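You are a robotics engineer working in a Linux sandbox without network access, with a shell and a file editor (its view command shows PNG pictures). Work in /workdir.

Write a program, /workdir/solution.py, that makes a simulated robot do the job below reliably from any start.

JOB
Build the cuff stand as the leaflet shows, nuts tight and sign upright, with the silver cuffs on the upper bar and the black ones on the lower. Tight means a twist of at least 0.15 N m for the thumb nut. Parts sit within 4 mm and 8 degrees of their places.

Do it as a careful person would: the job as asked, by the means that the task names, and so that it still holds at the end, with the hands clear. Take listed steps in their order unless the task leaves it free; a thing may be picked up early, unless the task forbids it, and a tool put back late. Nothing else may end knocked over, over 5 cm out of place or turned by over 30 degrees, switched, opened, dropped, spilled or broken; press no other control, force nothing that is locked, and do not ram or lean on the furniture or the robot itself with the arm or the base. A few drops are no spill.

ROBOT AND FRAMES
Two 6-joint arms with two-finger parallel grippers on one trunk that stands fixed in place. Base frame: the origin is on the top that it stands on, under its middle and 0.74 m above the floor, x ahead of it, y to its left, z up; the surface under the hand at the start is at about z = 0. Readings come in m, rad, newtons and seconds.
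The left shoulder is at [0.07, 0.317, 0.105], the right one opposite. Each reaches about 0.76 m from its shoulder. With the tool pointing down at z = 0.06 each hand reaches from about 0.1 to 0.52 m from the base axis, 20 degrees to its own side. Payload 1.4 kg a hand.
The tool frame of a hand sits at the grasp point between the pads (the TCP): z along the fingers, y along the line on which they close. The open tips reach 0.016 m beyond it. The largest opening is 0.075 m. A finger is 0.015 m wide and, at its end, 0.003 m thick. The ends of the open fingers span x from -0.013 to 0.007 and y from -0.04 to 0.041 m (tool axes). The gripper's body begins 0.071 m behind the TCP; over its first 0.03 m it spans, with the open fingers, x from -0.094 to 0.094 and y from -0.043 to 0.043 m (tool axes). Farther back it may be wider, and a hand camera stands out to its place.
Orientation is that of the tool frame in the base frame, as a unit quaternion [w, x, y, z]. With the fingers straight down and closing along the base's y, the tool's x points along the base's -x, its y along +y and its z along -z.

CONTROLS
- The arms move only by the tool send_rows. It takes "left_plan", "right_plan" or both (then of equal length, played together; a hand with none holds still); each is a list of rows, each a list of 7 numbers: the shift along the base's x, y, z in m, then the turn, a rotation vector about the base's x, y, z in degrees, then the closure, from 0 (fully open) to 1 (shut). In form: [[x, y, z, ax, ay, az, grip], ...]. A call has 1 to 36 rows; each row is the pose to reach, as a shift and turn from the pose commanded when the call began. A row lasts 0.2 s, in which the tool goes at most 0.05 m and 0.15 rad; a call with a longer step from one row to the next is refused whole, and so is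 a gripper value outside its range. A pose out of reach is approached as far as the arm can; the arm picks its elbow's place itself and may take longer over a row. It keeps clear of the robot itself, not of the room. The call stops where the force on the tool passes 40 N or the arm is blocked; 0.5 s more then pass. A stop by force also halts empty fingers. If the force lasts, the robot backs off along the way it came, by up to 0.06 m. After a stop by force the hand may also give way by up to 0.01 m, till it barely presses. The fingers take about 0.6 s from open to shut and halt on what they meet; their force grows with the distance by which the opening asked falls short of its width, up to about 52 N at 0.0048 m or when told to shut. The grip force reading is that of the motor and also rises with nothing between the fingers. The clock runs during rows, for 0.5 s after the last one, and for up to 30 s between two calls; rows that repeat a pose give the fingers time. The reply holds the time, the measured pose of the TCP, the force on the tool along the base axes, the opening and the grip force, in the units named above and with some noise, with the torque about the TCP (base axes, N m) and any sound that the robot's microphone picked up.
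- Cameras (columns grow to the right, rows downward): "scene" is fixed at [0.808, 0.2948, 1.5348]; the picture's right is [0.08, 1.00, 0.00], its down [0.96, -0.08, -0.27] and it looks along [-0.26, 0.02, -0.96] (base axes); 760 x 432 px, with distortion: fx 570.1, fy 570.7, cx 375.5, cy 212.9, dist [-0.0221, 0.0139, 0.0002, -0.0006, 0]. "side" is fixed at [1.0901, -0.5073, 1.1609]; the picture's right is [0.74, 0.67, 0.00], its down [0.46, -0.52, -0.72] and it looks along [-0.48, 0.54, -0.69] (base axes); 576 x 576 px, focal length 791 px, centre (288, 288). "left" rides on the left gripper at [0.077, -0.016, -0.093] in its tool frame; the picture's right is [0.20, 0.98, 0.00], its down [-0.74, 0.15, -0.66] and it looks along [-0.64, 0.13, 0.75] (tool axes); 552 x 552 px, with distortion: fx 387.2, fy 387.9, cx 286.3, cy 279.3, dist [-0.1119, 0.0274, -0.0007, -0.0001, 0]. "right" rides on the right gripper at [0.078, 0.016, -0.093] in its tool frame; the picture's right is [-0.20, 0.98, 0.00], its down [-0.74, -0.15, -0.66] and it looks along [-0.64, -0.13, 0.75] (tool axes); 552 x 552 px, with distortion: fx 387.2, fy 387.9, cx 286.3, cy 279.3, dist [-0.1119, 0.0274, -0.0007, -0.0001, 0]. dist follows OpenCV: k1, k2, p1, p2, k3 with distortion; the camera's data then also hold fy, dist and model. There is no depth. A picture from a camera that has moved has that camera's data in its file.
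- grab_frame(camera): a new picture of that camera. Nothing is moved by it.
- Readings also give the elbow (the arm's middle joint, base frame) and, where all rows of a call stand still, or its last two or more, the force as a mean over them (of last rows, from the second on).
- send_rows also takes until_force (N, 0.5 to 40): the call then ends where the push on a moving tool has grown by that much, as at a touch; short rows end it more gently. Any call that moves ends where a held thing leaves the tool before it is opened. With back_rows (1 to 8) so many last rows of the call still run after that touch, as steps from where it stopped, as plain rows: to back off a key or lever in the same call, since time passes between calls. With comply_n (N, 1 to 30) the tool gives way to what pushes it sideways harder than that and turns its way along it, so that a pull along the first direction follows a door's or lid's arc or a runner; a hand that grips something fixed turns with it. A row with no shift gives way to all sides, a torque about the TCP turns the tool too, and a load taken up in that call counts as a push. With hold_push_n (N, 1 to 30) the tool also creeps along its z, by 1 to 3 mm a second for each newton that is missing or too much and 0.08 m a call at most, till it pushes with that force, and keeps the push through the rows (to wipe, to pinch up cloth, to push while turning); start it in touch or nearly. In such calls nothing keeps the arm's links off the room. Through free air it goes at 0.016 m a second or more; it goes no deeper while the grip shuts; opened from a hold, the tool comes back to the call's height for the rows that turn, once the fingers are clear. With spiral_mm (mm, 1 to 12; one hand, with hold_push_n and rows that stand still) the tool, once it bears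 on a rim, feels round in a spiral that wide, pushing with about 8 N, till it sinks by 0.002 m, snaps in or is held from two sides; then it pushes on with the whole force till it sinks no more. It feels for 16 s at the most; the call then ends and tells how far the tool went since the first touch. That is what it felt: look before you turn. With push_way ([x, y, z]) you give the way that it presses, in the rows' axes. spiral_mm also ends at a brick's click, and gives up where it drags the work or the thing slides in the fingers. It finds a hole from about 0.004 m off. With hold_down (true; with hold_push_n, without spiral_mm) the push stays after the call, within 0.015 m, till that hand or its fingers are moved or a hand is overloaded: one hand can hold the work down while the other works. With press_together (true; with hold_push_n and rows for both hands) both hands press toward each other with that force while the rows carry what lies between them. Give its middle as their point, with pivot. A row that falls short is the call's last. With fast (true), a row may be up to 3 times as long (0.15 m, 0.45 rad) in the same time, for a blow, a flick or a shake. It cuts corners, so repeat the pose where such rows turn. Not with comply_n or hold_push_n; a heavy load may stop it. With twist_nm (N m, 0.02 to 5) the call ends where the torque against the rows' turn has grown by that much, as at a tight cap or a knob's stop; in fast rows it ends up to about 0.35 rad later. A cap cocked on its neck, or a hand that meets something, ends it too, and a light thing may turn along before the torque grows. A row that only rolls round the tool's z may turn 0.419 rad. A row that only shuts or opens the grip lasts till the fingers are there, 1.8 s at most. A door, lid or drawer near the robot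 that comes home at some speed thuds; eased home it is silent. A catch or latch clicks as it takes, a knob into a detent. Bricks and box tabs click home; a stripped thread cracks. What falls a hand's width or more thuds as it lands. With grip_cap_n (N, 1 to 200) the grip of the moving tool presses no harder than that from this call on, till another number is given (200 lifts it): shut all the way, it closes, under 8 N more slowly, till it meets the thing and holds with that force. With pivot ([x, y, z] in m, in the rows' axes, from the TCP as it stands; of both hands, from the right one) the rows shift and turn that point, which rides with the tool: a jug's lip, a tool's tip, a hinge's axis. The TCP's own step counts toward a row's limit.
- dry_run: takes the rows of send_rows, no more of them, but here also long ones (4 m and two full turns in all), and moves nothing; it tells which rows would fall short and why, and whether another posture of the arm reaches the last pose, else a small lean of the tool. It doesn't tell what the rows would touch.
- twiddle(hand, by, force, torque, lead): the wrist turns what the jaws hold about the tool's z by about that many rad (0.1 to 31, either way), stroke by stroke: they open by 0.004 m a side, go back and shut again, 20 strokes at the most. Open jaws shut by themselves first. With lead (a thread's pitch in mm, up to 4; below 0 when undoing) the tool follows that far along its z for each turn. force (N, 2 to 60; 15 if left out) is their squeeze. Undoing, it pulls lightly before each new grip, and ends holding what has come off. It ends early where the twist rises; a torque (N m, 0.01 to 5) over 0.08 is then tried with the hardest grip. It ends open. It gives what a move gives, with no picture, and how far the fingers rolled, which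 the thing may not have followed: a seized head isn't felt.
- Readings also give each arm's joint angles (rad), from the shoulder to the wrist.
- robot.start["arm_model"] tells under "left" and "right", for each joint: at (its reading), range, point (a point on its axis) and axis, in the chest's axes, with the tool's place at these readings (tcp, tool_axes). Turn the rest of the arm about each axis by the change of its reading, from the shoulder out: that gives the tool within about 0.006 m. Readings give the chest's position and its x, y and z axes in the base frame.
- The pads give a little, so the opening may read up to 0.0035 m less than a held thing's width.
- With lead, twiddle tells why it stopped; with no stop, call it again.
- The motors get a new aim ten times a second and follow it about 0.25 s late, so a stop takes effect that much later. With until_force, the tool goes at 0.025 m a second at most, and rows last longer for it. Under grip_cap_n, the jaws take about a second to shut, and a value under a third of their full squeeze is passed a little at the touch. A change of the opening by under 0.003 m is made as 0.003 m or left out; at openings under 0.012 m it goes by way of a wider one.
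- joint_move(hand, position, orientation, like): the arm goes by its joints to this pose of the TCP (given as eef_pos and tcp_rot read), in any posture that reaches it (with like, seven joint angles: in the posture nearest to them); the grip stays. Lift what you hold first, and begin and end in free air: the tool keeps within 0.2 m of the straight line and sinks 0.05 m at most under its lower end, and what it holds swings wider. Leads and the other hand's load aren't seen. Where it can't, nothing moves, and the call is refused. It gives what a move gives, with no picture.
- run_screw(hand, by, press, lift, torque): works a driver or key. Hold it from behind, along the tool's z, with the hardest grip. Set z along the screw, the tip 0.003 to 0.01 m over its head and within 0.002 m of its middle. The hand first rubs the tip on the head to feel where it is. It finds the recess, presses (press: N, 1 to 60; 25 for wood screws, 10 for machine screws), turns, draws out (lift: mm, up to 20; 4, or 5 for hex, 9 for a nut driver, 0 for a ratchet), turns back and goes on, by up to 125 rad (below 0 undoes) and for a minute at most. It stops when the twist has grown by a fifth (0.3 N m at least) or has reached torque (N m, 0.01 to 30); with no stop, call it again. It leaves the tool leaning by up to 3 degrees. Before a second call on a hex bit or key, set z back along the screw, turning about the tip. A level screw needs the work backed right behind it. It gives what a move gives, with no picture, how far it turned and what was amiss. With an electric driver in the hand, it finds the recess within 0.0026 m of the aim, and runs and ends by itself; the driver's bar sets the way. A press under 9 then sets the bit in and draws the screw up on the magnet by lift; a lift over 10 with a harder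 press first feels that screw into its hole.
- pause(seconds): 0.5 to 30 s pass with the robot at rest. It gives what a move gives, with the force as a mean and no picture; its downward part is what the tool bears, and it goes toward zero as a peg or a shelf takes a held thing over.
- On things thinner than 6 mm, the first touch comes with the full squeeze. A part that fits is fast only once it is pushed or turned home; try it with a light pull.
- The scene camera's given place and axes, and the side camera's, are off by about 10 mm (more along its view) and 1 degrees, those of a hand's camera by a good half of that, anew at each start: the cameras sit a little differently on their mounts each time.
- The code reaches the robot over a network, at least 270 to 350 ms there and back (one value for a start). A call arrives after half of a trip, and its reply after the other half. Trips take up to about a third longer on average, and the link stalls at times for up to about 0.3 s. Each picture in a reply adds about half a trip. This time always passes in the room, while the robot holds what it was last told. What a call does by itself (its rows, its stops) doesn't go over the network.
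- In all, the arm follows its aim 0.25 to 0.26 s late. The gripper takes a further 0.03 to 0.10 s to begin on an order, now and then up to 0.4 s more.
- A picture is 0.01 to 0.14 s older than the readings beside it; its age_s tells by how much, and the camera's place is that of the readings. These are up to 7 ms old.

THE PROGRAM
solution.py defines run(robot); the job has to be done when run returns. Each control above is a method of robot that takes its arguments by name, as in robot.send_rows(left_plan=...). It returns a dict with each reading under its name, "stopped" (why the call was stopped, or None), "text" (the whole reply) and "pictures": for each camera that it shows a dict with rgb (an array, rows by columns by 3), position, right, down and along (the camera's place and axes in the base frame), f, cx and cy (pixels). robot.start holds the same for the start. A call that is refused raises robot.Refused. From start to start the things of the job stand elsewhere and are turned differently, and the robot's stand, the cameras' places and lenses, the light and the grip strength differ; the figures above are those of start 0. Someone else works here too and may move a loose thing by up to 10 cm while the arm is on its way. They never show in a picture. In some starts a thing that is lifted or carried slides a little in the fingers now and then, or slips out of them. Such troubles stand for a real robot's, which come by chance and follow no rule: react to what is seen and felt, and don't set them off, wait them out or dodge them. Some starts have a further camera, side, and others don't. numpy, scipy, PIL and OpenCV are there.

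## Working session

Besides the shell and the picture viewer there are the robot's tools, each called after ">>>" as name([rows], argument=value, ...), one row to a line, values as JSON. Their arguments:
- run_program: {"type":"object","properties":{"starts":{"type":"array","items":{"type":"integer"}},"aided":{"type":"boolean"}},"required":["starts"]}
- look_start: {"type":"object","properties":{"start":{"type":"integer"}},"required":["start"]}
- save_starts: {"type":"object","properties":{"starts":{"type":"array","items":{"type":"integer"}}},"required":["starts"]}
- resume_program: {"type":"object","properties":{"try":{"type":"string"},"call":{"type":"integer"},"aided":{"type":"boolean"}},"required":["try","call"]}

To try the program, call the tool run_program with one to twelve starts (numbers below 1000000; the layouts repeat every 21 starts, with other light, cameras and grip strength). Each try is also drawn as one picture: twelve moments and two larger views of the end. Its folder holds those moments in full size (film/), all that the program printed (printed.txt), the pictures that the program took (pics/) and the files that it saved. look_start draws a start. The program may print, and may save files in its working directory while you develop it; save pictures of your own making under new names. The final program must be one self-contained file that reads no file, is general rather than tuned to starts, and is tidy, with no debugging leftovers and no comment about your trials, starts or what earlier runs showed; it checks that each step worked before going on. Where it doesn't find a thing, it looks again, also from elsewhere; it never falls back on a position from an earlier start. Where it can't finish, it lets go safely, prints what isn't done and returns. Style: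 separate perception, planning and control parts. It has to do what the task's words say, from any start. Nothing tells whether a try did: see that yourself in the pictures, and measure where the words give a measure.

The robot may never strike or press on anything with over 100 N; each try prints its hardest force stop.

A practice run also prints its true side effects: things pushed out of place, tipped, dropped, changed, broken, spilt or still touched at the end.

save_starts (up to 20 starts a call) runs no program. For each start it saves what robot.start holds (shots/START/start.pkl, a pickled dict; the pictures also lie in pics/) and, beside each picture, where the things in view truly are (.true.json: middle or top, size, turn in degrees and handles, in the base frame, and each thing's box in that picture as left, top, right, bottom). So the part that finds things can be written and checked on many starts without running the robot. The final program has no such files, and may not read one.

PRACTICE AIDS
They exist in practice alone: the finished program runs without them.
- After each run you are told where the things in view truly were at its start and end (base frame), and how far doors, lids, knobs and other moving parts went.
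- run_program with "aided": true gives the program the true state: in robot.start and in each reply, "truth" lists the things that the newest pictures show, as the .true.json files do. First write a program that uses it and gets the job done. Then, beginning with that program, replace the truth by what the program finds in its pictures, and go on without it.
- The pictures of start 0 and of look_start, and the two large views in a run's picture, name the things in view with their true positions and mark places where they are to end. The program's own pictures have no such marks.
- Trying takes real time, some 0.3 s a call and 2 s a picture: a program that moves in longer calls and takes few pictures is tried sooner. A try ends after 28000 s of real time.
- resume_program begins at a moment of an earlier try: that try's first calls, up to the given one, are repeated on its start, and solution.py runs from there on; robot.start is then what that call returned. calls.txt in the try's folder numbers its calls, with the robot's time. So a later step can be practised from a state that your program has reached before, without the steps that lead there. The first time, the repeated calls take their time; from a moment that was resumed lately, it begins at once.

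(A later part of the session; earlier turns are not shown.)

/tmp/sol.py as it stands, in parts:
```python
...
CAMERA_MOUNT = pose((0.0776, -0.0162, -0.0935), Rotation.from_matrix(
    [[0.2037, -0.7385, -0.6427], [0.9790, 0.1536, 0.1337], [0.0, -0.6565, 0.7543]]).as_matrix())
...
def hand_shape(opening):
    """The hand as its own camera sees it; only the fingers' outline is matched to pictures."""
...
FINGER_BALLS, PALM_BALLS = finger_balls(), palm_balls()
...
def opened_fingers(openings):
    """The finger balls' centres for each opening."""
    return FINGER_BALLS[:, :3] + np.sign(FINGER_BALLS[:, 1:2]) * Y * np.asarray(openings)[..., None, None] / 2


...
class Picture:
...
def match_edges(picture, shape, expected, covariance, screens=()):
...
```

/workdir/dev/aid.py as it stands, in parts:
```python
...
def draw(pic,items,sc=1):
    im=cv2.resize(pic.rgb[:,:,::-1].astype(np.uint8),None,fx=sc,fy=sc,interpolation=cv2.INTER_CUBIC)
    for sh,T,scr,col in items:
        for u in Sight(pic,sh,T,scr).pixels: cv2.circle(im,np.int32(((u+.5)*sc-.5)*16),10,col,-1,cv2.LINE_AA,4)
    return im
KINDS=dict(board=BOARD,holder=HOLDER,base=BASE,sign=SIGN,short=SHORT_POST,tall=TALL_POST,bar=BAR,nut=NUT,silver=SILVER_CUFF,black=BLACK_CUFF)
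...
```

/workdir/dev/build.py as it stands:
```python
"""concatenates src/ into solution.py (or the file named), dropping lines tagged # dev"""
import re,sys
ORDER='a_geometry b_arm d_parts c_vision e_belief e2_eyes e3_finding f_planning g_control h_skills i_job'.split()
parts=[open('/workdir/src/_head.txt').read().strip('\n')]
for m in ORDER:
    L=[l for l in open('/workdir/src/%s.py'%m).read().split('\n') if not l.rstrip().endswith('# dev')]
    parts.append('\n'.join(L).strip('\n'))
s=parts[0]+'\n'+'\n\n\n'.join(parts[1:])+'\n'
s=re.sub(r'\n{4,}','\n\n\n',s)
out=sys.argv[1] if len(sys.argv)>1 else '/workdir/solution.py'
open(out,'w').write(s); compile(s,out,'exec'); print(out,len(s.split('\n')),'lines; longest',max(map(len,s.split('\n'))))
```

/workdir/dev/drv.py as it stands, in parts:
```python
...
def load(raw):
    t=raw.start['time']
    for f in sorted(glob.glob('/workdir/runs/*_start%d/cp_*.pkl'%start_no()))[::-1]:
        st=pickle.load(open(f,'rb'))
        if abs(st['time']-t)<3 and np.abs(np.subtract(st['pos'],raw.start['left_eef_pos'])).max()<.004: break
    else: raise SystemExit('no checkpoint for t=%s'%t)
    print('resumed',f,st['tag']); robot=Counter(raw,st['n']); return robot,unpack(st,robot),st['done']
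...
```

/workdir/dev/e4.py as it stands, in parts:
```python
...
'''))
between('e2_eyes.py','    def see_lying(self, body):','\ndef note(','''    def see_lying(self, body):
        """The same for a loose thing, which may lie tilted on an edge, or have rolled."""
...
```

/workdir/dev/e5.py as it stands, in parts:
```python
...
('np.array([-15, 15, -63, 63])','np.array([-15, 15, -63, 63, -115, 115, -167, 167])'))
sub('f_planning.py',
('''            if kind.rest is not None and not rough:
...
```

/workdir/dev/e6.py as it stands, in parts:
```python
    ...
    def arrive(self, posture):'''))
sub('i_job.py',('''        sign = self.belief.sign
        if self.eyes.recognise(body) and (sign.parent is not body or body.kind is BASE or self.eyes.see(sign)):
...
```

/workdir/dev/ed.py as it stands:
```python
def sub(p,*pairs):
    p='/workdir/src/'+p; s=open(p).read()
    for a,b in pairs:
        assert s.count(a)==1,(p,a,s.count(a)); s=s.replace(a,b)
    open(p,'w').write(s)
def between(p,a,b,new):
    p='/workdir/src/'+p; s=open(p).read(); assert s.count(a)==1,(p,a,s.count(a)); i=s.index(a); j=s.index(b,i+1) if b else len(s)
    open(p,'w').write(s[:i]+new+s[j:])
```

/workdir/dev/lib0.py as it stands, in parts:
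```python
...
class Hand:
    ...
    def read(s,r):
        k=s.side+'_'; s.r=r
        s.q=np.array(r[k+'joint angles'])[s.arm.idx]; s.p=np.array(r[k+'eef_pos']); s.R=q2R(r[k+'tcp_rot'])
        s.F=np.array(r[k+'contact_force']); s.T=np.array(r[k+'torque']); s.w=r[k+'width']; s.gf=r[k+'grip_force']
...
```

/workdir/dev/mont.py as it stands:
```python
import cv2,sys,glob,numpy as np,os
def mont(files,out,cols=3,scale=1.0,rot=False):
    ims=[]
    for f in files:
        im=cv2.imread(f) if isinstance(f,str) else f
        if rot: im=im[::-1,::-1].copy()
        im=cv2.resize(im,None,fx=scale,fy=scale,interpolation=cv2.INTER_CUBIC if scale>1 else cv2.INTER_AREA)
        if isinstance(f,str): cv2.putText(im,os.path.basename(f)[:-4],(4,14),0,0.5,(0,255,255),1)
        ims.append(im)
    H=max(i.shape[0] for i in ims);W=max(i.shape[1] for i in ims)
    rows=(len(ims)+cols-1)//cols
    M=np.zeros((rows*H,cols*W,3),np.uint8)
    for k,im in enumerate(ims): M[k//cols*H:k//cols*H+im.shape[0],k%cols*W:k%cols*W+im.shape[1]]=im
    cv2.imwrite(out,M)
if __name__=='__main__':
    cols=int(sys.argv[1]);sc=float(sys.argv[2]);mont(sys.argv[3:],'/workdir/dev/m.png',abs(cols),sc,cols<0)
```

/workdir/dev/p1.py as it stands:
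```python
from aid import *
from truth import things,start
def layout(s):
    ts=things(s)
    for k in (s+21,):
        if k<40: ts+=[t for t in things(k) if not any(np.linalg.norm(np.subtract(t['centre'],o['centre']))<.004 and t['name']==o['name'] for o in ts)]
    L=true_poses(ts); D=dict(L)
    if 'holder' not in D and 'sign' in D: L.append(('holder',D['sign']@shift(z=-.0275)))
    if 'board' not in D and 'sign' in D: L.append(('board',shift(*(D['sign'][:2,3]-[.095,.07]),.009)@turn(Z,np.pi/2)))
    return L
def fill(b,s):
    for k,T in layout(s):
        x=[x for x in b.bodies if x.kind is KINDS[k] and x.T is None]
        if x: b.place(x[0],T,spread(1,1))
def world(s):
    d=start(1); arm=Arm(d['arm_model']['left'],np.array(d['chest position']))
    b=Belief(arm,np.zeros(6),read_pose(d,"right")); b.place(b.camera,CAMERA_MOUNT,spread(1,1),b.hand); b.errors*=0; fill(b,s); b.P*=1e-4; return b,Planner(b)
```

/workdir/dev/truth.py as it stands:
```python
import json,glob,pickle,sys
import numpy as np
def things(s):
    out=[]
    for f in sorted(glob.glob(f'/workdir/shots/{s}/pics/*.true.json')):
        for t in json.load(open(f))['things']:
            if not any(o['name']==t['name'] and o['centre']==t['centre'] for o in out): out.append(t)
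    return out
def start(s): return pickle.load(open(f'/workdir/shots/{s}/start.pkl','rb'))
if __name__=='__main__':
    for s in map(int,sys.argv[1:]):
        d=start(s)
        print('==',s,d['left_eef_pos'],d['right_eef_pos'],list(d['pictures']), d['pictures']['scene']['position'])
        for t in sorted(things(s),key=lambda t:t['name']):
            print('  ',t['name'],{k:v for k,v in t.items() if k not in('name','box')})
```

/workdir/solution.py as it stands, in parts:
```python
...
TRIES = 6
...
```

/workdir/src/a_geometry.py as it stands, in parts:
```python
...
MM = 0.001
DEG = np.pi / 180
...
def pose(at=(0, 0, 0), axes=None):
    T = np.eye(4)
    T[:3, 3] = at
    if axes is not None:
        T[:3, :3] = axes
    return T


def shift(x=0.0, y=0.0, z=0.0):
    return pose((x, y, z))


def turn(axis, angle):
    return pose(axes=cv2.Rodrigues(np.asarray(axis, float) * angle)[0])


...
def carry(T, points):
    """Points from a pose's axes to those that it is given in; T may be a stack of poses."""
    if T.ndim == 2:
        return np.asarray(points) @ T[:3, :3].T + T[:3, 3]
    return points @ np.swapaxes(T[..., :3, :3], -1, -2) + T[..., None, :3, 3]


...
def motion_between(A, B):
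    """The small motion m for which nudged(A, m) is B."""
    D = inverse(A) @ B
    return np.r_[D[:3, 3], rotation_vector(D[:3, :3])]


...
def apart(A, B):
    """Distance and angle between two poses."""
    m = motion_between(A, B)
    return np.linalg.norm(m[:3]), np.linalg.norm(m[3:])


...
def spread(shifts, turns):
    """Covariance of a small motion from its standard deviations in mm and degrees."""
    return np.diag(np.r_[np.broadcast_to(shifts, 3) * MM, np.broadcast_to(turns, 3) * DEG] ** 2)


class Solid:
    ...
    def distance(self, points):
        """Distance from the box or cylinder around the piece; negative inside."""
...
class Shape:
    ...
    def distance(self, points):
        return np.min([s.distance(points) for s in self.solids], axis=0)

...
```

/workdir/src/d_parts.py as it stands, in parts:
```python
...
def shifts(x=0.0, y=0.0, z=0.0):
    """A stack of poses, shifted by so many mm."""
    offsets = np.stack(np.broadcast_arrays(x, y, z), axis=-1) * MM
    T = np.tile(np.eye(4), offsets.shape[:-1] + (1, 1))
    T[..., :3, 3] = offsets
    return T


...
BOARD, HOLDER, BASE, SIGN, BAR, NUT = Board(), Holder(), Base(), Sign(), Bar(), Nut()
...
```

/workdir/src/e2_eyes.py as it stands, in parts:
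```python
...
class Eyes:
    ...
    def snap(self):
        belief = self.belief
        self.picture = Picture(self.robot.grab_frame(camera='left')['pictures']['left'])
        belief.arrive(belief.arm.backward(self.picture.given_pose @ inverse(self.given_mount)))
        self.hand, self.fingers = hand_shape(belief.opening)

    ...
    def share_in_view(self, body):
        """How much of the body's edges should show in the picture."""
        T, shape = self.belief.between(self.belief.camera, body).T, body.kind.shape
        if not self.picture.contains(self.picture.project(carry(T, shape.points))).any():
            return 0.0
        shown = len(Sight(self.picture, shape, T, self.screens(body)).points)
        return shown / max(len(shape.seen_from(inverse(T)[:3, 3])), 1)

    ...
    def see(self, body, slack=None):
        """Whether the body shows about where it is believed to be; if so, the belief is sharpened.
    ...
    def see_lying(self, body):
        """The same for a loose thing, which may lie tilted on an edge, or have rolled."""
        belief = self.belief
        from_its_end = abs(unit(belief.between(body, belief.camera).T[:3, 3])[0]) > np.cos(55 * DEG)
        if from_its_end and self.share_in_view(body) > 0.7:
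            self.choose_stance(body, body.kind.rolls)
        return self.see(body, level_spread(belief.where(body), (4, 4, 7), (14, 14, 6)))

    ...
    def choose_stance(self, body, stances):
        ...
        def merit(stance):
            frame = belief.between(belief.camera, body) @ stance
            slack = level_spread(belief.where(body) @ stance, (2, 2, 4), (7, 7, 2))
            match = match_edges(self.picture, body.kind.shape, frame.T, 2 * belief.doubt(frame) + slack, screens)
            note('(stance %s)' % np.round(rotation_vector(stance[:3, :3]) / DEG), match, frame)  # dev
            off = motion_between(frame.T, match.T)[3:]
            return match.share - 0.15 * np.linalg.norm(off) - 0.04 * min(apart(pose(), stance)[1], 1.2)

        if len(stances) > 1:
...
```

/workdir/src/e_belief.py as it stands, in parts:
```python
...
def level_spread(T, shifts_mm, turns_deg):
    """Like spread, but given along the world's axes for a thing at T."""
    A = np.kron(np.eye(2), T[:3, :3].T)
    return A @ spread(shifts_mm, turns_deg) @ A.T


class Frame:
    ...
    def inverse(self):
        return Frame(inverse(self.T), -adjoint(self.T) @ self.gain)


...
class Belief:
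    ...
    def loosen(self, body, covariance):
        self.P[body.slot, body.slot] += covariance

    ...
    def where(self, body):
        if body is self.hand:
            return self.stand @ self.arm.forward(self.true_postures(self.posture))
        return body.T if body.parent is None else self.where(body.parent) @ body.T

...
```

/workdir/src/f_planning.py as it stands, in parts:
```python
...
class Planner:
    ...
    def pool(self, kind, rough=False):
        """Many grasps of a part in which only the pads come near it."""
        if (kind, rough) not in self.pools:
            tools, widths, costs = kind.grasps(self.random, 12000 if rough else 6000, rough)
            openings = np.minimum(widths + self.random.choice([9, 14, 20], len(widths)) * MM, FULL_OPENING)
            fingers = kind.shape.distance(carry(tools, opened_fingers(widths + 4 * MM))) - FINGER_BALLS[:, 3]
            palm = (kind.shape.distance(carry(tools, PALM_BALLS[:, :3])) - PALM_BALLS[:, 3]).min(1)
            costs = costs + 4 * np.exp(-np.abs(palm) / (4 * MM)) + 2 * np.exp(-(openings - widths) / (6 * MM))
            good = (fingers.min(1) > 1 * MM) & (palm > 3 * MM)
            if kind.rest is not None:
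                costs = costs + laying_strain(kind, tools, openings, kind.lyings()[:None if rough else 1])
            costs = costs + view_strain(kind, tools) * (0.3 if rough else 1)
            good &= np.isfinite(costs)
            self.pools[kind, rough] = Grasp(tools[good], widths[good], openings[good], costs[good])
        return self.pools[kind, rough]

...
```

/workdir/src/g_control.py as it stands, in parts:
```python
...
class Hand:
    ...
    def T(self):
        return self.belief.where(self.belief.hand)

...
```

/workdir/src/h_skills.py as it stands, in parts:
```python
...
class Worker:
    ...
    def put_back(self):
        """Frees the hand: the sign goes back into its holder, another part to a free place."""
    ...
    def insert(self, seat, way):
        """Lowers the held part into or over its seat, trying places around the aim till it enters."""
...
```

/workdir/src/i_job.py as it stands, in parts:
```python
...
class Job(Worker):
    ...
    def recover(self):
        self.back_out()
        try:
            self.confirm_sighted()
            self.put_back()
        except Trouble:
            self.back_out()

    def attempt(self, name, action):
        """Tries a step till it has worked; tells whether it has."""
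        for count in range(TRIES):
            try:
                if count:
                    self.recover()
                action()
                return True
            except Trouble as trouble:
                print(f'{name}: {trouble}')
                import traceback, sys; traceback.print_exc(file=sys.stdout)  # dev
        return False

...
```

View /workdir/dev/m.png

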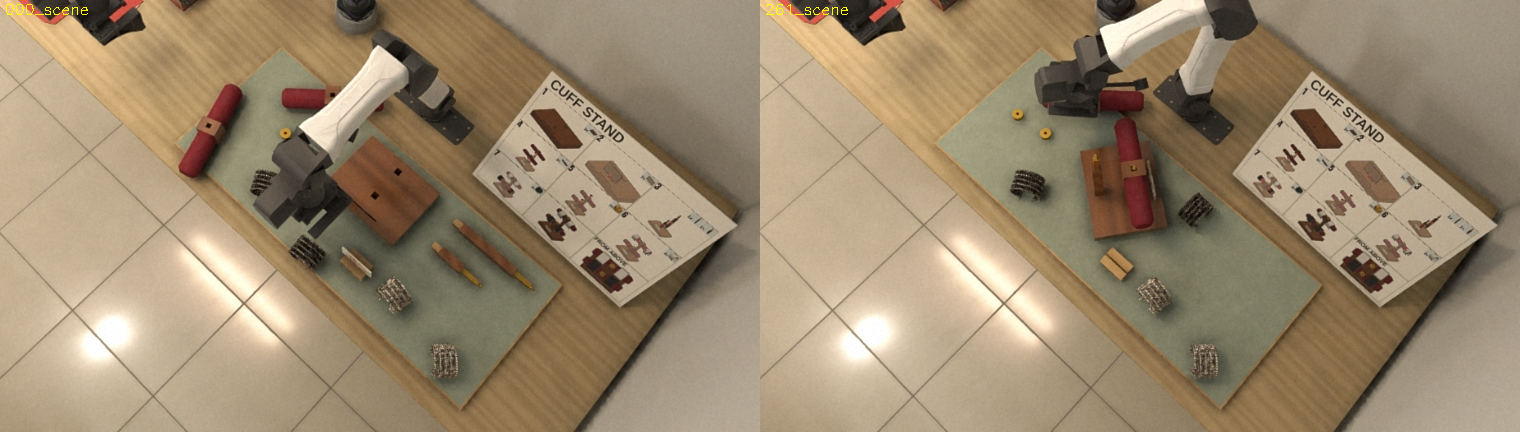

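```bash
cd /workdir/dev; cat aid.py | head -60; grep -n "def layout" -A16 p1.py; cat > t46.py <<'EOF'
from aid import *
from p1 import layout
from mont import mont
np.set_printoptions(suppress=True,precision=1)
def pic(n):
    f='/workdir/runs/051_start213/pics/%03d_left'%n; j=json.load(open(f+'.json')); j['rgb']=cv2.imread(f+'.png')[:,:,::-1]; return Picture(j)
P=pic(262); L=[T for k,T in layout(3) if KINDS[k] is BAR]
print([ (T[:3,3].round(3), T[:3,2].round(2), T[:3,0].round(2)) for T in L]); print(P.given_pose[:3,3])
W=min(L,key=lambda T:apart(T,P.given_pose)[0]); T=inverse(P.given_pose)@W
hs=hand_shape(0.06)[0]; scr=[(hs,inverse(CAMERA_MOUNT),.0008)]
m=match_edges(P,BAR.shape,T,spread(8,4),scr); print('broad',m.share,m.count,motion_between(T,m.T)*np.repeat([1000,57.3],3))
ims=[draw(P,[(BAR.shape,m.T,scr,(0,255,0))],1)]
for r in range(-90,91,15):
    S=m.T@turn(X,r*DEG); t0=time.time()
    k=match_edges(P,BAR.shape,S,spread(1.5,1)+level_spread(W@turn(X,r*DEG),(4,4,7),(14,14,6)),scr); print(r,'%.2f'%k.share,k.count,motion_between(m.T,k.T)*np.repeat([1000,57.3],3),'%.2fs'%(time.time()-t0))
Q=pic(268); 
mont(ims,'/workdir/dev/m.png',1)
EOF
python3 t46.py
```

```text
"""dev only: truth adapter and recorder"""
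import sys,pickle,time,json,os; sys.path[:0]=['/workdir/src','/workdir/dev']
from g_control import *
np.set_printoptions(precision=2,suppress=True,linewidth=200)
K=np.repeat([1000,57.3],3)
def draw(pic,items,sc=1):
    im=cv2.resize(pic.rgb[:,:,::-1].astype(np.uint8),None,fx=sc,fy=sc,interpolation=cv2.INTER_CUBIC)
    for sh,T,scr,col in items:
        for u in Sight(pic,sh,T,scr).pixels: cv2.circle(im,np.int32(((u+.5)*sc-.5)*16),10,col,-1,cv2.LINE_AA,4)
    return im
KINDS=dict(board=BOARD,holder=HOLDER,base=BASE,sign=SIGN,short=SHORT_POST,tall=TALL_POST,bar=BAR,nut=NUT,silver=SILVER_CUFF,black=BLACK_CUFF)
def true_poses(things):
    """list of (key, pose) from a truth list; tilts are guessed from the nearest board edge"""
    out=[]; B=[t for t in things if t['name']=='green work board']
    for t in things:
        c=np.array(t['centre']); Rz=turn(Z,t['yaw']*DEG); n=t['name']; T=pose(c)@Rz
        if n=='green work board': out.append(('board',pose([*c[:2],.009])@Rz))
        elif n=='stand base': out.append(('base',T@shift(z=.013)))
        elif n=='sign holder': out.append(('holder',T@shift(z=-.007)))
        elif n=='cream sign': out.append(('sign',T@shift(z=-.0005)))
        elif n.endswith('post'):
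            L=t['size'][2]; R=turn(X,-np.pi/2) if t['tilt']>45 else pose()
            out.append((n.split()[0],pose(c)@R@shift(z=.02-L/2)))
        elif n in('velvet bar','thumb nut','silver cuff','black polish cuff'):
            key={'velvet bar':'bar','thumb nut':'nut','silver cuff':'silver','black polish cuff':'black'}[n]
            if 3<t['tilt']<60 and B:
                off=c[:2]-B[0]['centre'][:2]; out_dir=np.sign(off[0])*X if .17-abs(off[0])<.42-abs(off[1]) else np.sign(off[1])*Y
                T=pose(c)@turn(np.cross(Z,out_dir),t['tilt']*DEG)@Rz
            if key in('silver','black'): T=T@shift(z=-.0015)
            out.append((key,T))
    return out
3:def layout(s):
4-    ts=things(s)
5-    for k in (s+21,):
6-        if k<40: ts+=[t for t in things(k) if not any(np.linalg.norm(np.subtract(t['centre'],o['centre']))<.004 and t['name']==o['name'] for o in ts)]
7-    L=true_poses(ts); D=dict(L)
8-    if 'holder' not in D and 'sign' in D: L.append(('holder',D['sign']@shift(z=-.0275)))
9-    if 'board' not in D and 'sign' in D: L.append(('board',shift(*(D['sign'][:2,3]-[.095,.07]),.009)@turn(Z,np.pi/2)))
10-    return L
11-def fill(b,s):
12-    for k,T in layout(s):
13-        x=[x for x in b.bodies if x.kind is KINDS[k] and x.T is None]
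14-        if x: b.place(x[0],T,spread(1,1))
15-def world(s):
16-    d=start(1); arm=Arm(d['arm_model']['left'],np.array(d['chest position']))
17-    b=Belief(arm,np.zeros(6),read_pose(d,"right")); b.place(b.camera,CAMERA_MOUNT,spread(1,1),b.hand); b.errors*=0; fill(b,s); b.P*=1e-4; return b,Planner(b)
[(array([0.2, 0.1, 0. ]), array([0., 0., 1.]), array([-0.7,  0.8,  0. ])), (array([ 0.5, -0. ,  0. ]), array([0., 0., 1.]), array([-0.9, -0.3,  0. ]))]
[0.2 0.2 0.1]
broad 0.8643574557070243 273 [-12.1   4.1  -2.9   0.2   0.6   0.5]
-90 0.86 226 [ -0.2   0.   -0.1 -90.1  -0.   -0. ] 0.44s
-75 0.86 225 [ -0.2   0.   -0.1 -90.   -0.   -0. ] 0.45s
-60 0.57 220 [  0.1  -0.   -0.  -65.2   0.    0. ] 0.44s
-45 0.52 282 [  0.5  -0.   -0.1 -39.2   0.1   0.1] 0.45s
-30 0.52 282 [ -0.4  -0.   -0.1 -27.4  -0.1  -0. ] 0.45s
-15 0.86 273 [-0.2  0.  -0.2 -0.   0.   0. ] 0.45s
0 0.87 273 [-0.2  0.  -0.2 -0.   0.   0. ] 0.43s
15 0.86 273 [-0.2  0.  -0.1 -0.   0.   0. ] 0.40s
30 0.45 280 [ 0.3 -0.   0.  32.4  0.  -0. ] 0.32s
45 0.49 282 [ 0.6 -0.  -0.1 50.8  0.2 -0. ] 0.40s
60 0.52 281 [-0.1 -0.  -0.1 66.2  0.   0. ] 0.43s
75 0.86 226 [-0.2  0.  -0.1 89.9 -0.   0. ] 0.40s
90 0.86 226 [-0.2  0.  -0.1 90.  -0.   0. ] 0.28s
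```

View /workdir/dev/m.png

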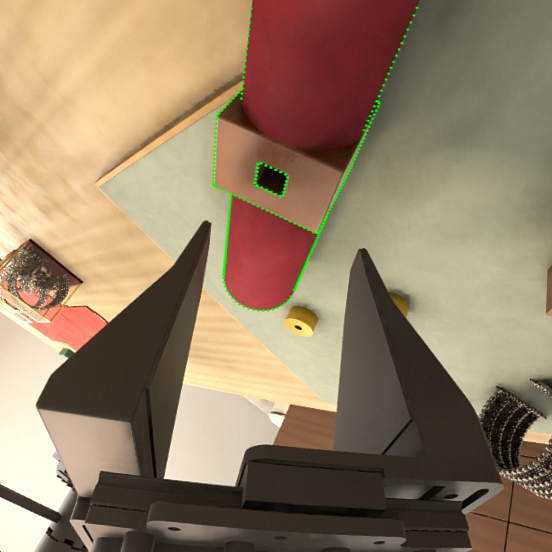

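```bash
cd /workdir/dev; cat > /tmp/e.py <<'EOF'
import sys; sys.path.insert(0,'/workdir/dev')
from ed import sub
sub('e2_eyes.py',
('''        if from_its_end and self.share_in_view(body) > 0.7:
            self.choose_stance(body, body.kind.rolls)
''','''        if body.kind is BAR:
            self.choose_stance(body, BAR.stances)
        elif from_its_end and self.share_in_view(body) > 0.7:
            self.choose_stance(body, body.kind.rolls)
'''),
('''            return match.share - 0.15 * np.linalg.norm(off) - 0.04 * min(apart(pose(), stance)[1], 1.2)
''','''            hole_shows = 0.4 * np.log(match.count + 1) * (body.kind is BAR)
            return match.share + hole_shows - 0.15 * np.linalg.norm(off) - 0.04 * min(apart(pose(), stance)[1], 1.2)
'''))
EOF
python3 /tmp/e.py; cat > t47.py <<'EOF'
from aid import *
from p1 import *
import e2_eyes,io,contextlib
np.set_printoptions(suppress=True,precision=1)
def data(n):
    f='/workdir/runs/051_start213/pics/%03d_left'%n; j=json.load(open(f+'.json')); j['rgb']=cv2.imread(f+'.png')[:,:,::-1]; return j
class R:
    start=start(1)
    def grab_frame(s,camera): return {'pictures':{'left':data(s.n)}}
for n in (262,):
  for roll in (0,-27,27,-40,40,-65,65):
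    b,_=world(3); r=R(); r.n=n; E=Eyes(r,b); b.opening=.06; E.snap()
    bar=min((x for x in b.stock if x.kind is BAR),key=lambda x:apart(x.T,b.where(b.camera))[0])
    with contextlib.redirect_stdout(io.StringIO()):
        b.loosen(bar,spread(8,3)); E.see(bar); T0=bar.T.copy(); bar.T=T0@turn(X,roll*DEG); t0=time.time()
        s=E.see_lying(bar)
    print(roll,s,motion_between(T0,bar.T)*K,'%.1fs'%(time.time()-t0), 'tool y in bar',(inverse(T0)@b.where(b.hand))[:3,1]*100)
EOF
python3 t47.py
```

```text
0 True [-0.  0. -0. -0.  0.  0.] 5.8s tool y in bar [ -0.5 -94.3 -33.4]
-27 True [-0.1  0.  -0.1 -0.   0.   0. ] 4.9s tool y in bar [ -0.5 -94.3 -33.4]
27 True [-0.2  0.  -0.2 -0.   0.   0. ] 4.5s tool y in bar [ -0.5 -94.3 -33.4]
-40 True [-0.1  0.  -0.1 -0.   0.   0. ] 5.4s tool y in bar [ -0.5 -94.3 -33.4]
40 True [-0.1  0.  -0.1 -0.   0.   0. ] 4.7s tool y in bar [ -0.5 -94.3 -33.4]
-65 True [ -0.1   0.   -0.1 -90.1  -0.   -0. ] 4.3s tool y in bar [ -0.5 -94.3 -33.4]
65 True [-0.1  0.  -0.1 90.  -0.   0. ] 3.3s tool y in bar [ -0.5 -94.3 -33.4]
```

```bash
cd /workdir/dev; cat > t48.py <<'EOF'
exec(open('t47.py').read().split('for n in')[0])
from mont import mont
b,_=world(3); r=R(); r.n=262; E=Eyes(r,b); b.opening=.06; E.snap()
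bar=min((x for x in b.stock if x.kind is BAR),key=lambda x:apart(x.T,b.where(b.camera))[0])
b.loosen(bar,spread(8,3)); E.see(bar)
G=inverse(bar.T)@b.where(b.hand)@shift(z=.045); print(G[:3]*[100,100,100,1000])
C=inverse(b.camera.T)@inverse(G); Q=Picture(data(268)); scr=[(hand_shape(.046)[0],inverse(b.camera.T),.0008)]; ims=[]
for roll in (0,-20,20,-70,70,110,-110):
    m=match_edges(Q,BAR.shape,C@turn(X,roll*DEG),spread(6,(8,8,4)),scr); print(roll,'%.2f'%m.share,m.count,motion_between(C,m.T)*K,'\n',(inverse(m.T)@inverse(b.camera.T))[:3].T[1:]*[[100],[100],[1000]])
    ims.append(draw(Q,[(BAR.shape,m.T,scr,(0,255,0))],.7))
mont(ims[:4],'/workdir/dev/m.png',4)
EOF
python3 t48.py
```

```text
      see bar True share 0.87 n 273 off [-12.2   4.1  -3.    0.2   0.6   0.5] sd [9.6 8.7 9.1 3.  3.  3. ]
[[ 94.5  -0.5 -32.8 -20.8]
 [ 10.5 -94.3  31.7  -5.2]
 [-31.1 -33.4 -89.   12.3]]
0 0.48 239 [ 1.8 -4.5  7.5  0.8  0.4 -1.1] 
 [[  1.5 -94.7 -32.1]
 [-32.8  29.9 -89.6]
 [-22.6  -1.    4.7]]
-20 0.34 272 [  0.2  -5.8   1.5 -19.3   3.9  -1.2] 
 [[  4.7 -77.9 -62.6]
 [-28.1  59.1 -75.6]
 [-21.7  -3.2   8.9]]
20 0.75 248 [-0.8 -4.4  7.2 18.   0.1 -1.1] 
 [[   1.4 -100.    -2.7]
 [ -33.     2.   -94.4]
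 [ -20.     0.5    5.1]]
-70 0.94 200 [ -0.8  -4.4   7.2 -72.    0.9  -0.8] 
 [[   1.4    2.7 -100. ]
 [ -33.    94.4    2. ]
 [ -20.    -5.1    0.5]]
70 0.56 206 [-0.5 -4.4  7.3 75.  -0.5 -1.1] 
 [[  1.4 -56.6  82.4]
 [-33.  -78.1 -53.1]
 [-20.3   4.5   2.4]]
110 0.94 200 [ -0.8  -4.4   7.2 108.   -0.9  -1. ] 
 [[  1.4  -2.7 100. ]
 [-33.  -94.4  -2. ]
 [-20.    5.1  -0.5]]
-110 0.56 207 [  -0.5   -4.4    7.3 -105.     1.2   -0.6] 
 [[  1.4  56.7 -82.4]
 [-33.   78.   53.1]
 [-20.3  -4.5  -2.4]]
```

View /workdir/dev/m.png

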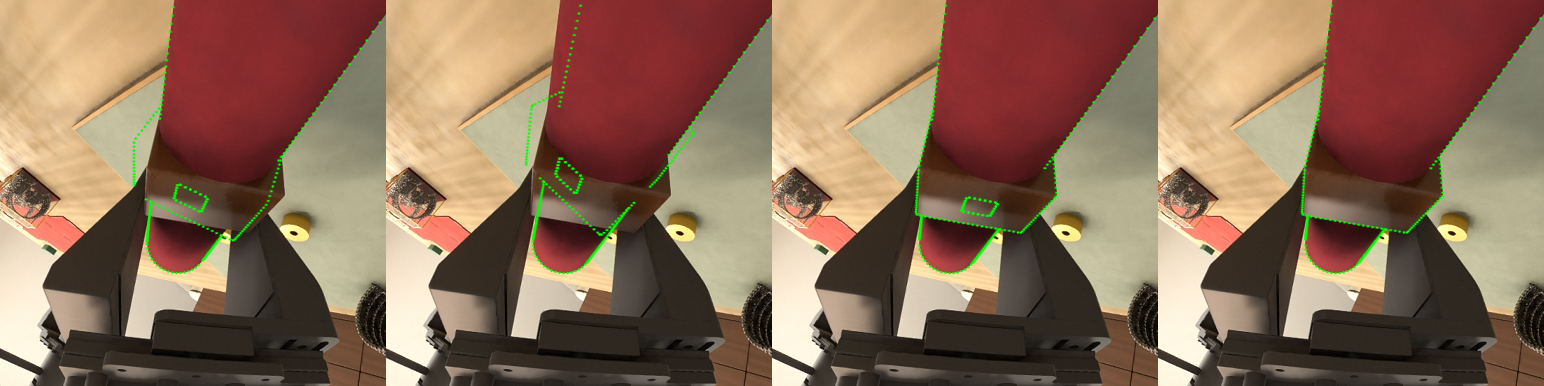

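```bash
cd /workdir/dev; cp ../old/src_051/e2_eyes.py ../src/e2_eyes.py; cat > /tmp/e.py <<'EOF'
import sys; sys.path.insert(0,'/workdir/dev')
from ed import sub
sub('f_planning.py',
('''        """Many grasps of a part in which only the pads come near it."""''','''        """Many grasps of a part in which only the pads come near it, even if the hand lands a little aside."""'''),
('''            fingers = kind.shape.distance(carry(tools, opened_fingers(widths + 4 * MM))) - FINGER_BALLS[:, 3]
''','''            fingers = np.min([kind.shape.distance(carry(tools @ aside, opened_fingers(widths + 4 * MM)))
                              for aside in shifts(x=[-4, 4])], axis=0) - FINGER_BALLS[:, 3]
'''))
EOF
cat > t49.py <<'EOF'
from p1 import *
b,P=world(3)
for k,v in KINDS.items():
    if k in('board','holder','base','black'): continue
    for rough in (False,True):
        if v is SIGN and rough: continue
        t0=time.time(); p=P.pool(v,rough); print(k,rough,len(p.T),'%.2f'%np.median(p.cost),'%.1fs'%(time.time()-t0), (np.abs(p.T[:,0,3])>.015).sum() if v is BAR else '')
EOF
python3 t49.py > /tmp/a.txt; python3 /tmp/e.py; python3 t49.py > /tmp/b.txt; paste /tmp/a.txt /tmp/b.txt
```

```text
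sign False 6000 0.82 0.5s 	sign False 6000 0.82 0.7s 
short False 2555 0.71 1.0s 	short False 2555 0.71 1.9s 
short True 5082 0.56 1.9s 	short True 5082 0.56 3.7s 
tall False 2594 3.03 0.6s 	tall False 2594 3.03 1.7s 
tall True 5043 2.02 1.4s 	tall True 5043 2.02 3.0s 
bar False 1540 1.12 0.4s 500	bar False 1449 0.97 0.5s 409
bar True 2430 3.29 1.2s 1871	bar True 2348 3.36 1.2s 1789
nut False 2126 0.23 0.4s 	nut False 2126 0.23 0.3s 
nut True 10626 1.88 3.1s 	nut True 10626 1.88 2.4s 
silver False 992 0.72 0.3s 	silver False 992 0.72 0.4s 
silver True 11547 11.26 1.7s 	silver True 11547 11.26 1.1s 
```

```bash
cd /workdir/dev; cat > /tmp/e.py <<'EOF'
import sys; sys.path.insert(0,'/workdir/dev')
from ed import sub
sub('i_job.py',
('''        self.recover()
        base = self.belief.base
        right_of_arm''','''        self.recover()
        self.put_back()
        base = self.belief.base
        right_of_arm'''))
EOF
python3 /tmp/e.py; grep -n "check_hold\|see_held" sim.py ../src/*.py; cat sim.py | head -70
```

```text
../src/h_skills.py:145:        self.check_hold()
../src/h_skills.py:157:    def see_held(self):
../src/h_skills.py:165:    def check_hold(self):
../src/h_skills.py:166:        if not self.see_held():
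../src/h_skills.py:191:        known = self.see_held() and not self.has_slid()
../src/h_skills.py:283:        self.check_hold()
"""dev only: runs the real job code without physics or pictures, to test the planning. python3 dev/sim.py [-v] layouts..."""
import os; os.environ['OMP_NUM_THREADS']=os.environ['OPENBLAS_NUM_THREADS']='1'
from aid import *
import g_control; g_control.VERBOSE=False
from i_job import *
from p1 import layout,fill
from truth import start
import traceback,io,contextlib
POOLS={}
def make(s,jitter=0):
    class R: pass
    r=R(); r.start=start(s%21); job=Job(r); b=job.belief; h=job.hand; job.planner.pools=POOLS
    rnd=np.random.default_rng(s); b.errors*=0; fill(b,s%21)
    if s>=21:
        job.planner.random=rnd; b.errors[0]=rnd.standard_normal(6)*b.OFFSET_DOUBT; b.foot.T=b.foot.T@shift(*rnd.standard_normal(2)*.006)
        for x in rnd.permutation([x for x in b.stock if x.kind not in(HOLDER,BASE)])[:2]:
            for _ in range(50):
                T=shift(*rnd.uniform(-.07,.07,2))@x.T; c=carry(inverse(b.board.T)@T,x.kind.shape.corners)
                if job.planner.room(x).side_gaps(x.kind,T[None])[0]>.005 and (np.abs(c[:,:2])<[.42,.17]).all(): x.T=T; break
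    b.P*=1e-4
    for x in b.stock: x.state=SIGHTED
    job.t=0; job.pics=0; job.drag=None
    def play(readings,opening=None,push=0.,midway=False):
        q=np.array(readings); job.t+=.2*len(q)+.9
        if (np.minimum(q-b.arm.limits[:,0],b.arm.limits[:,1]-q)<0).any(): raise Trouble('JOINT LIMIT')
        if (b.arm.own_gap(q)<0).any(): raise Trouble('SELF')
        if opening is not None:
            h.asked_opening=opening
            b.opening=opening if opening>0 else job.width
        h.target=b.posture=q[-1]; tight=[x for x in b.things() if x.kind is NUT and x.parent not in(None,b.hand) and apart(b.where(x),h.T)[0]<.03]
        tz=.5 if tight and tight[0].T[2,3]<(tight[0].parent.kind.body+52.2)*MM else .08
        h.reply={'left_torque':[0,0,tz],'time':job.t}
    h.play=play; job.width=.02
    class E:
        def snap(s): job.pics+=1
        def see_fingers(s): pass
        def share_in_view(s,x): return 1.
        def see(s,x,*a,**k): b.P*=1e-4; return True
        see_lying=recognise=see
    job.eyes=E(); job.scout.notice_moves=lambda:None; job.scout.search=lambda *a:None
    grab,cb,sd,db=job.grab,job.carry_base,job.screw_down,job.drag_base
    def grab2(body,grasp): job.width=grasp.width-.001; grab(body,grasp)
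    def cb2(plan): job.width=plan.grasp.width; print('carry',plan.cost); cb(plan)
    def db2(plan): job.width=0; print('carry-drag',plan.cost); db(plan._replace(way=[plan.way[0],plan.way[-1]@pose(-.02*unit((inverse(plan.way[-1])@plan.way[0])[:3,3])*-1)]))
    def sd2(*a): job.width=.023; sd(*a)
    job.grab,job.carry_base,job.screw_down,job.drag_base=grab2,cb2,sd2,db2
    return job
if __name__=='__main__':
  V='-v' in sys.argv
  for s in [int(a) for a in sys.argv[1:] if a!='-v']:
    job=make(s); b=job.belief; t0=time.time(); out=io.StringIO(); res='OK'
    with contextlib.redirect_stdout(out):
        for name,f in job.steps()[:-1]+[('out',job.withdraw)]:
            print('@'+name.replace(' ','_'))
            if not job.attempt(name,f): res='FAIL'; break
    if V: print(out.getvalue())
    W=b.base.T; v=W[:3,3]-b.arm.foot; L=out.getvalue().split('\n')
    log=' '.join(l if not l[-1].isdigit() else ' '.join(l.split()[:-1])+' %.1f'%float(l.split()[-1]) for l in L if l.startswith(('@','direct','detour','aside','carry'))).replace('direct ','').replace('detour ','/')
    for a in('@finding_the_parts ','@placing_the_base ','@making_room ',' @out'): log=log.replace(a,'')
    print(s,res,'| r %.2f brg %.0f rel %.0f'%(np.linalg.norm(v[:2]),heading(v)/DEG,wrap(heading(W[:3,1])-heading(v))/DEG),'%.0fs cpu %.0fs |'%(job.t,time.time()-t0),log,[l[20:60] for l in L if l.startswith('a_geometry.Trouble')] or '',flush=True)
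```

```bash
cd /workdir; python3 dev/build.py; wc -l solution.py; python3 -c "import solution" && awk 'length>125' solution.py | wc -l; diff old/solution_051.py solution.py; cd dev; (timeout 400 python3 sim.py 3 29 36 > /tmp/s1.txt 2>&1 &  timeout 400 python3 sim.py 15 50 48 > /tmp/s2.txt 2>&1; wait); cut -c1-700 /tmp/s1.txt /tmp/s2.txt
```

```text
/workdir/solution.py 2834 lines; longest 125
2833 solution.py
0
1731c1731
<         """Many grasps of a part in which only the pads come near it."""
---
>         """Many grasps of a part in which only the pads come near it, even if the hand lands a little aside."""
1735c1735,1736
<             fingers = kind.shape.distance(carry(tools, opened_fingers(widths + 4 * MM))) - FINGER_BALLS[:, 3]
---
>             fingers = np.min([kind.shape.distance(carry(tools @ aside, opened_fingers(widths + 4 * MM)))
>                               for aside in shifts(x=[-4, 4])], axis=0) - FINGER_BALLS[:, 3]
2076c2077
<         openings = np.full(len(readings), self.asked_opening)
---
>         openings = np.full(len(readings), self.asked_opening, float)
2297,2298c2298,2299
<     def check_hold(self):
<         """Finds in the last picture how the held part sits, allowing for a slide."""
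---
>     def see_held(self):
>         """Finds in the last picture how the held part sits, allowing for a slide; tells whether it shows."""
2300,2302c2301,2302
<         if not any(self.eyes.see(self.held, self.in_fingers((4 * k, 0.3, 4 * k), (k, 6 * k, k))) for k in (1, 3)):
<             raise Trouble(f'the {self.held.name} does not show in the fingers')
<         if self.held.kind.flat:
---
>         seen = any(self.eyes.see(self.held, self.in_fingers((4 * k, 0.3, 4 * k), (k, 6 * k, k))) for k in (1, 3))
>         if seen and self.held.kind.flat:
2303a2304,2311
>         return seen
> 
>     def check_hold(self):
>         if not self.see_held():
>             raise Trouble(f'the {self.held.name} does not sit in the fingers as it was meant to')
> 
>     def has_slid(self):
>         return self.first_opening - self.belief.opening > 0.0025
2307c2315
<         if self.first_opening - self.belief.opening > 0.0025:
---
>         if self.has_slid():
2319a2328
>         """Lays the held part down. One that has turned in the fingers may then lie in any stance."""
2323c2332
<         self.check_hold()
---
>         known = self.see_held() and not self.has_slid()
2329c2338
<         if not self.eyes.see_lying(body):
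---
>         if not (known and self.eyes.see_lying(body)):
2568c2577
< TRIES = 6
---
> TRIES = 12
2807a2817
>         self.put_back()
3 OK | r 0.25 brg 20 rel -41 885s cpu 64s | carry 11.7 @sign 0.4 @short_post inf /2.7 1.3 @tall_post inf /2.8 1.3 @lower_bar 1.3 @upper_bar 3.2 @lower_nut 0.9 @upper_nut 2.1 @first_silver_cuff 1.9 @second_silver_cuff 3.8 @first_black_cuff 2.3 @second_black_cuff 4.1 /3.0 2.0 
29 OK | r 0.25 brg 18 rel -37 900s cpu 62s | carry 12.4 @sign 0.4 @short_post inf /2.4 0.9 @tall_post inf /4.0 2.2 @lower_bar 1.5 @upper_bar 3.6 @lower_nut 0.9 @upper_nut 1.7 @first_silver_cuff 3.0 @second_silver_cuff 3.4 @first_black_cuff 4.9 /3.3 2.2 @second_black_cuff 1.4 
36 OK | r 0.29 brg 19 rel 35 1003s cpu 78s | carry 11.1 aside bar inf 6.6 aside nut inf 3.4 aside silver cuff inf 2.4 @sign 0.4 @short_post inf /3.8 1.3 @tall_post inf /2.4 1.2 @lower_bar 1.5 @upper_bar 3.2 @lower_nut 0.8 @upper_nut inf /3.8 1.0 @first_silver_cuff 2.0 @second_silver_cuff 2.1 @first_black_cuff 1.9 @second_black_cuff inf /3.6 2.8 
15 OK | r 0.29 brg 18 rel 35 1029s cpu 86s | carry 10.7 aside bar inf 5.3 aside nut inf 2.6 aside nut inf 4.0 aside silver cuff inf 2.5 @sign 0.4 @short_post inf /inf /rescue 1.0 inf /2.9 1.8 @tall_post inf /5.8 4.7 @lower_bar 1.4 @upper_bar 2.6 @lower_nut 1.0 @upper_nut 1.5 @first_silver_cuff 2.1 @second_silver_cuff inf /inf /rescue 2.3 1.8 @first_black_cuff 2.0 @second_black_cuff inf /3.3 2.8 
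50 OK | r 0.26 brg 5 rel -56 928s cpu 93s | carry 19.4 @sign 0.5 @short_post inf /3.2 1.1 @tall_post inf /5.3 3.1 @lower_bar 1.2 @upper_bar 7.2 /3.5 2.7 @lower_nut 1.3 @upper_nut inf /2.7 1.8 @first_silver_cuff 2.9 @second_silver_cuff 2.3 @first_black_cuff inf /3.4 2.4 @second_black_cuff 1.5 
48 OK | r 0.29 brg -15 rel -45 950s cpu 61s | carry 8.0 @sign 0.3 @short_post 4.9 /2.1 1.0 @tall_post inf /3.4 1.9 @lower_bar 0.9 @upper_bar 4.4 /2.9 2.1 @lower_nut 0.9 @upper_nut 1.3 @first_silver_cuff 2.0 @second_silver_cuff 2.2 @first_black_cuff 2.5 @second_black_cuff inf /3.9 1.7 
```

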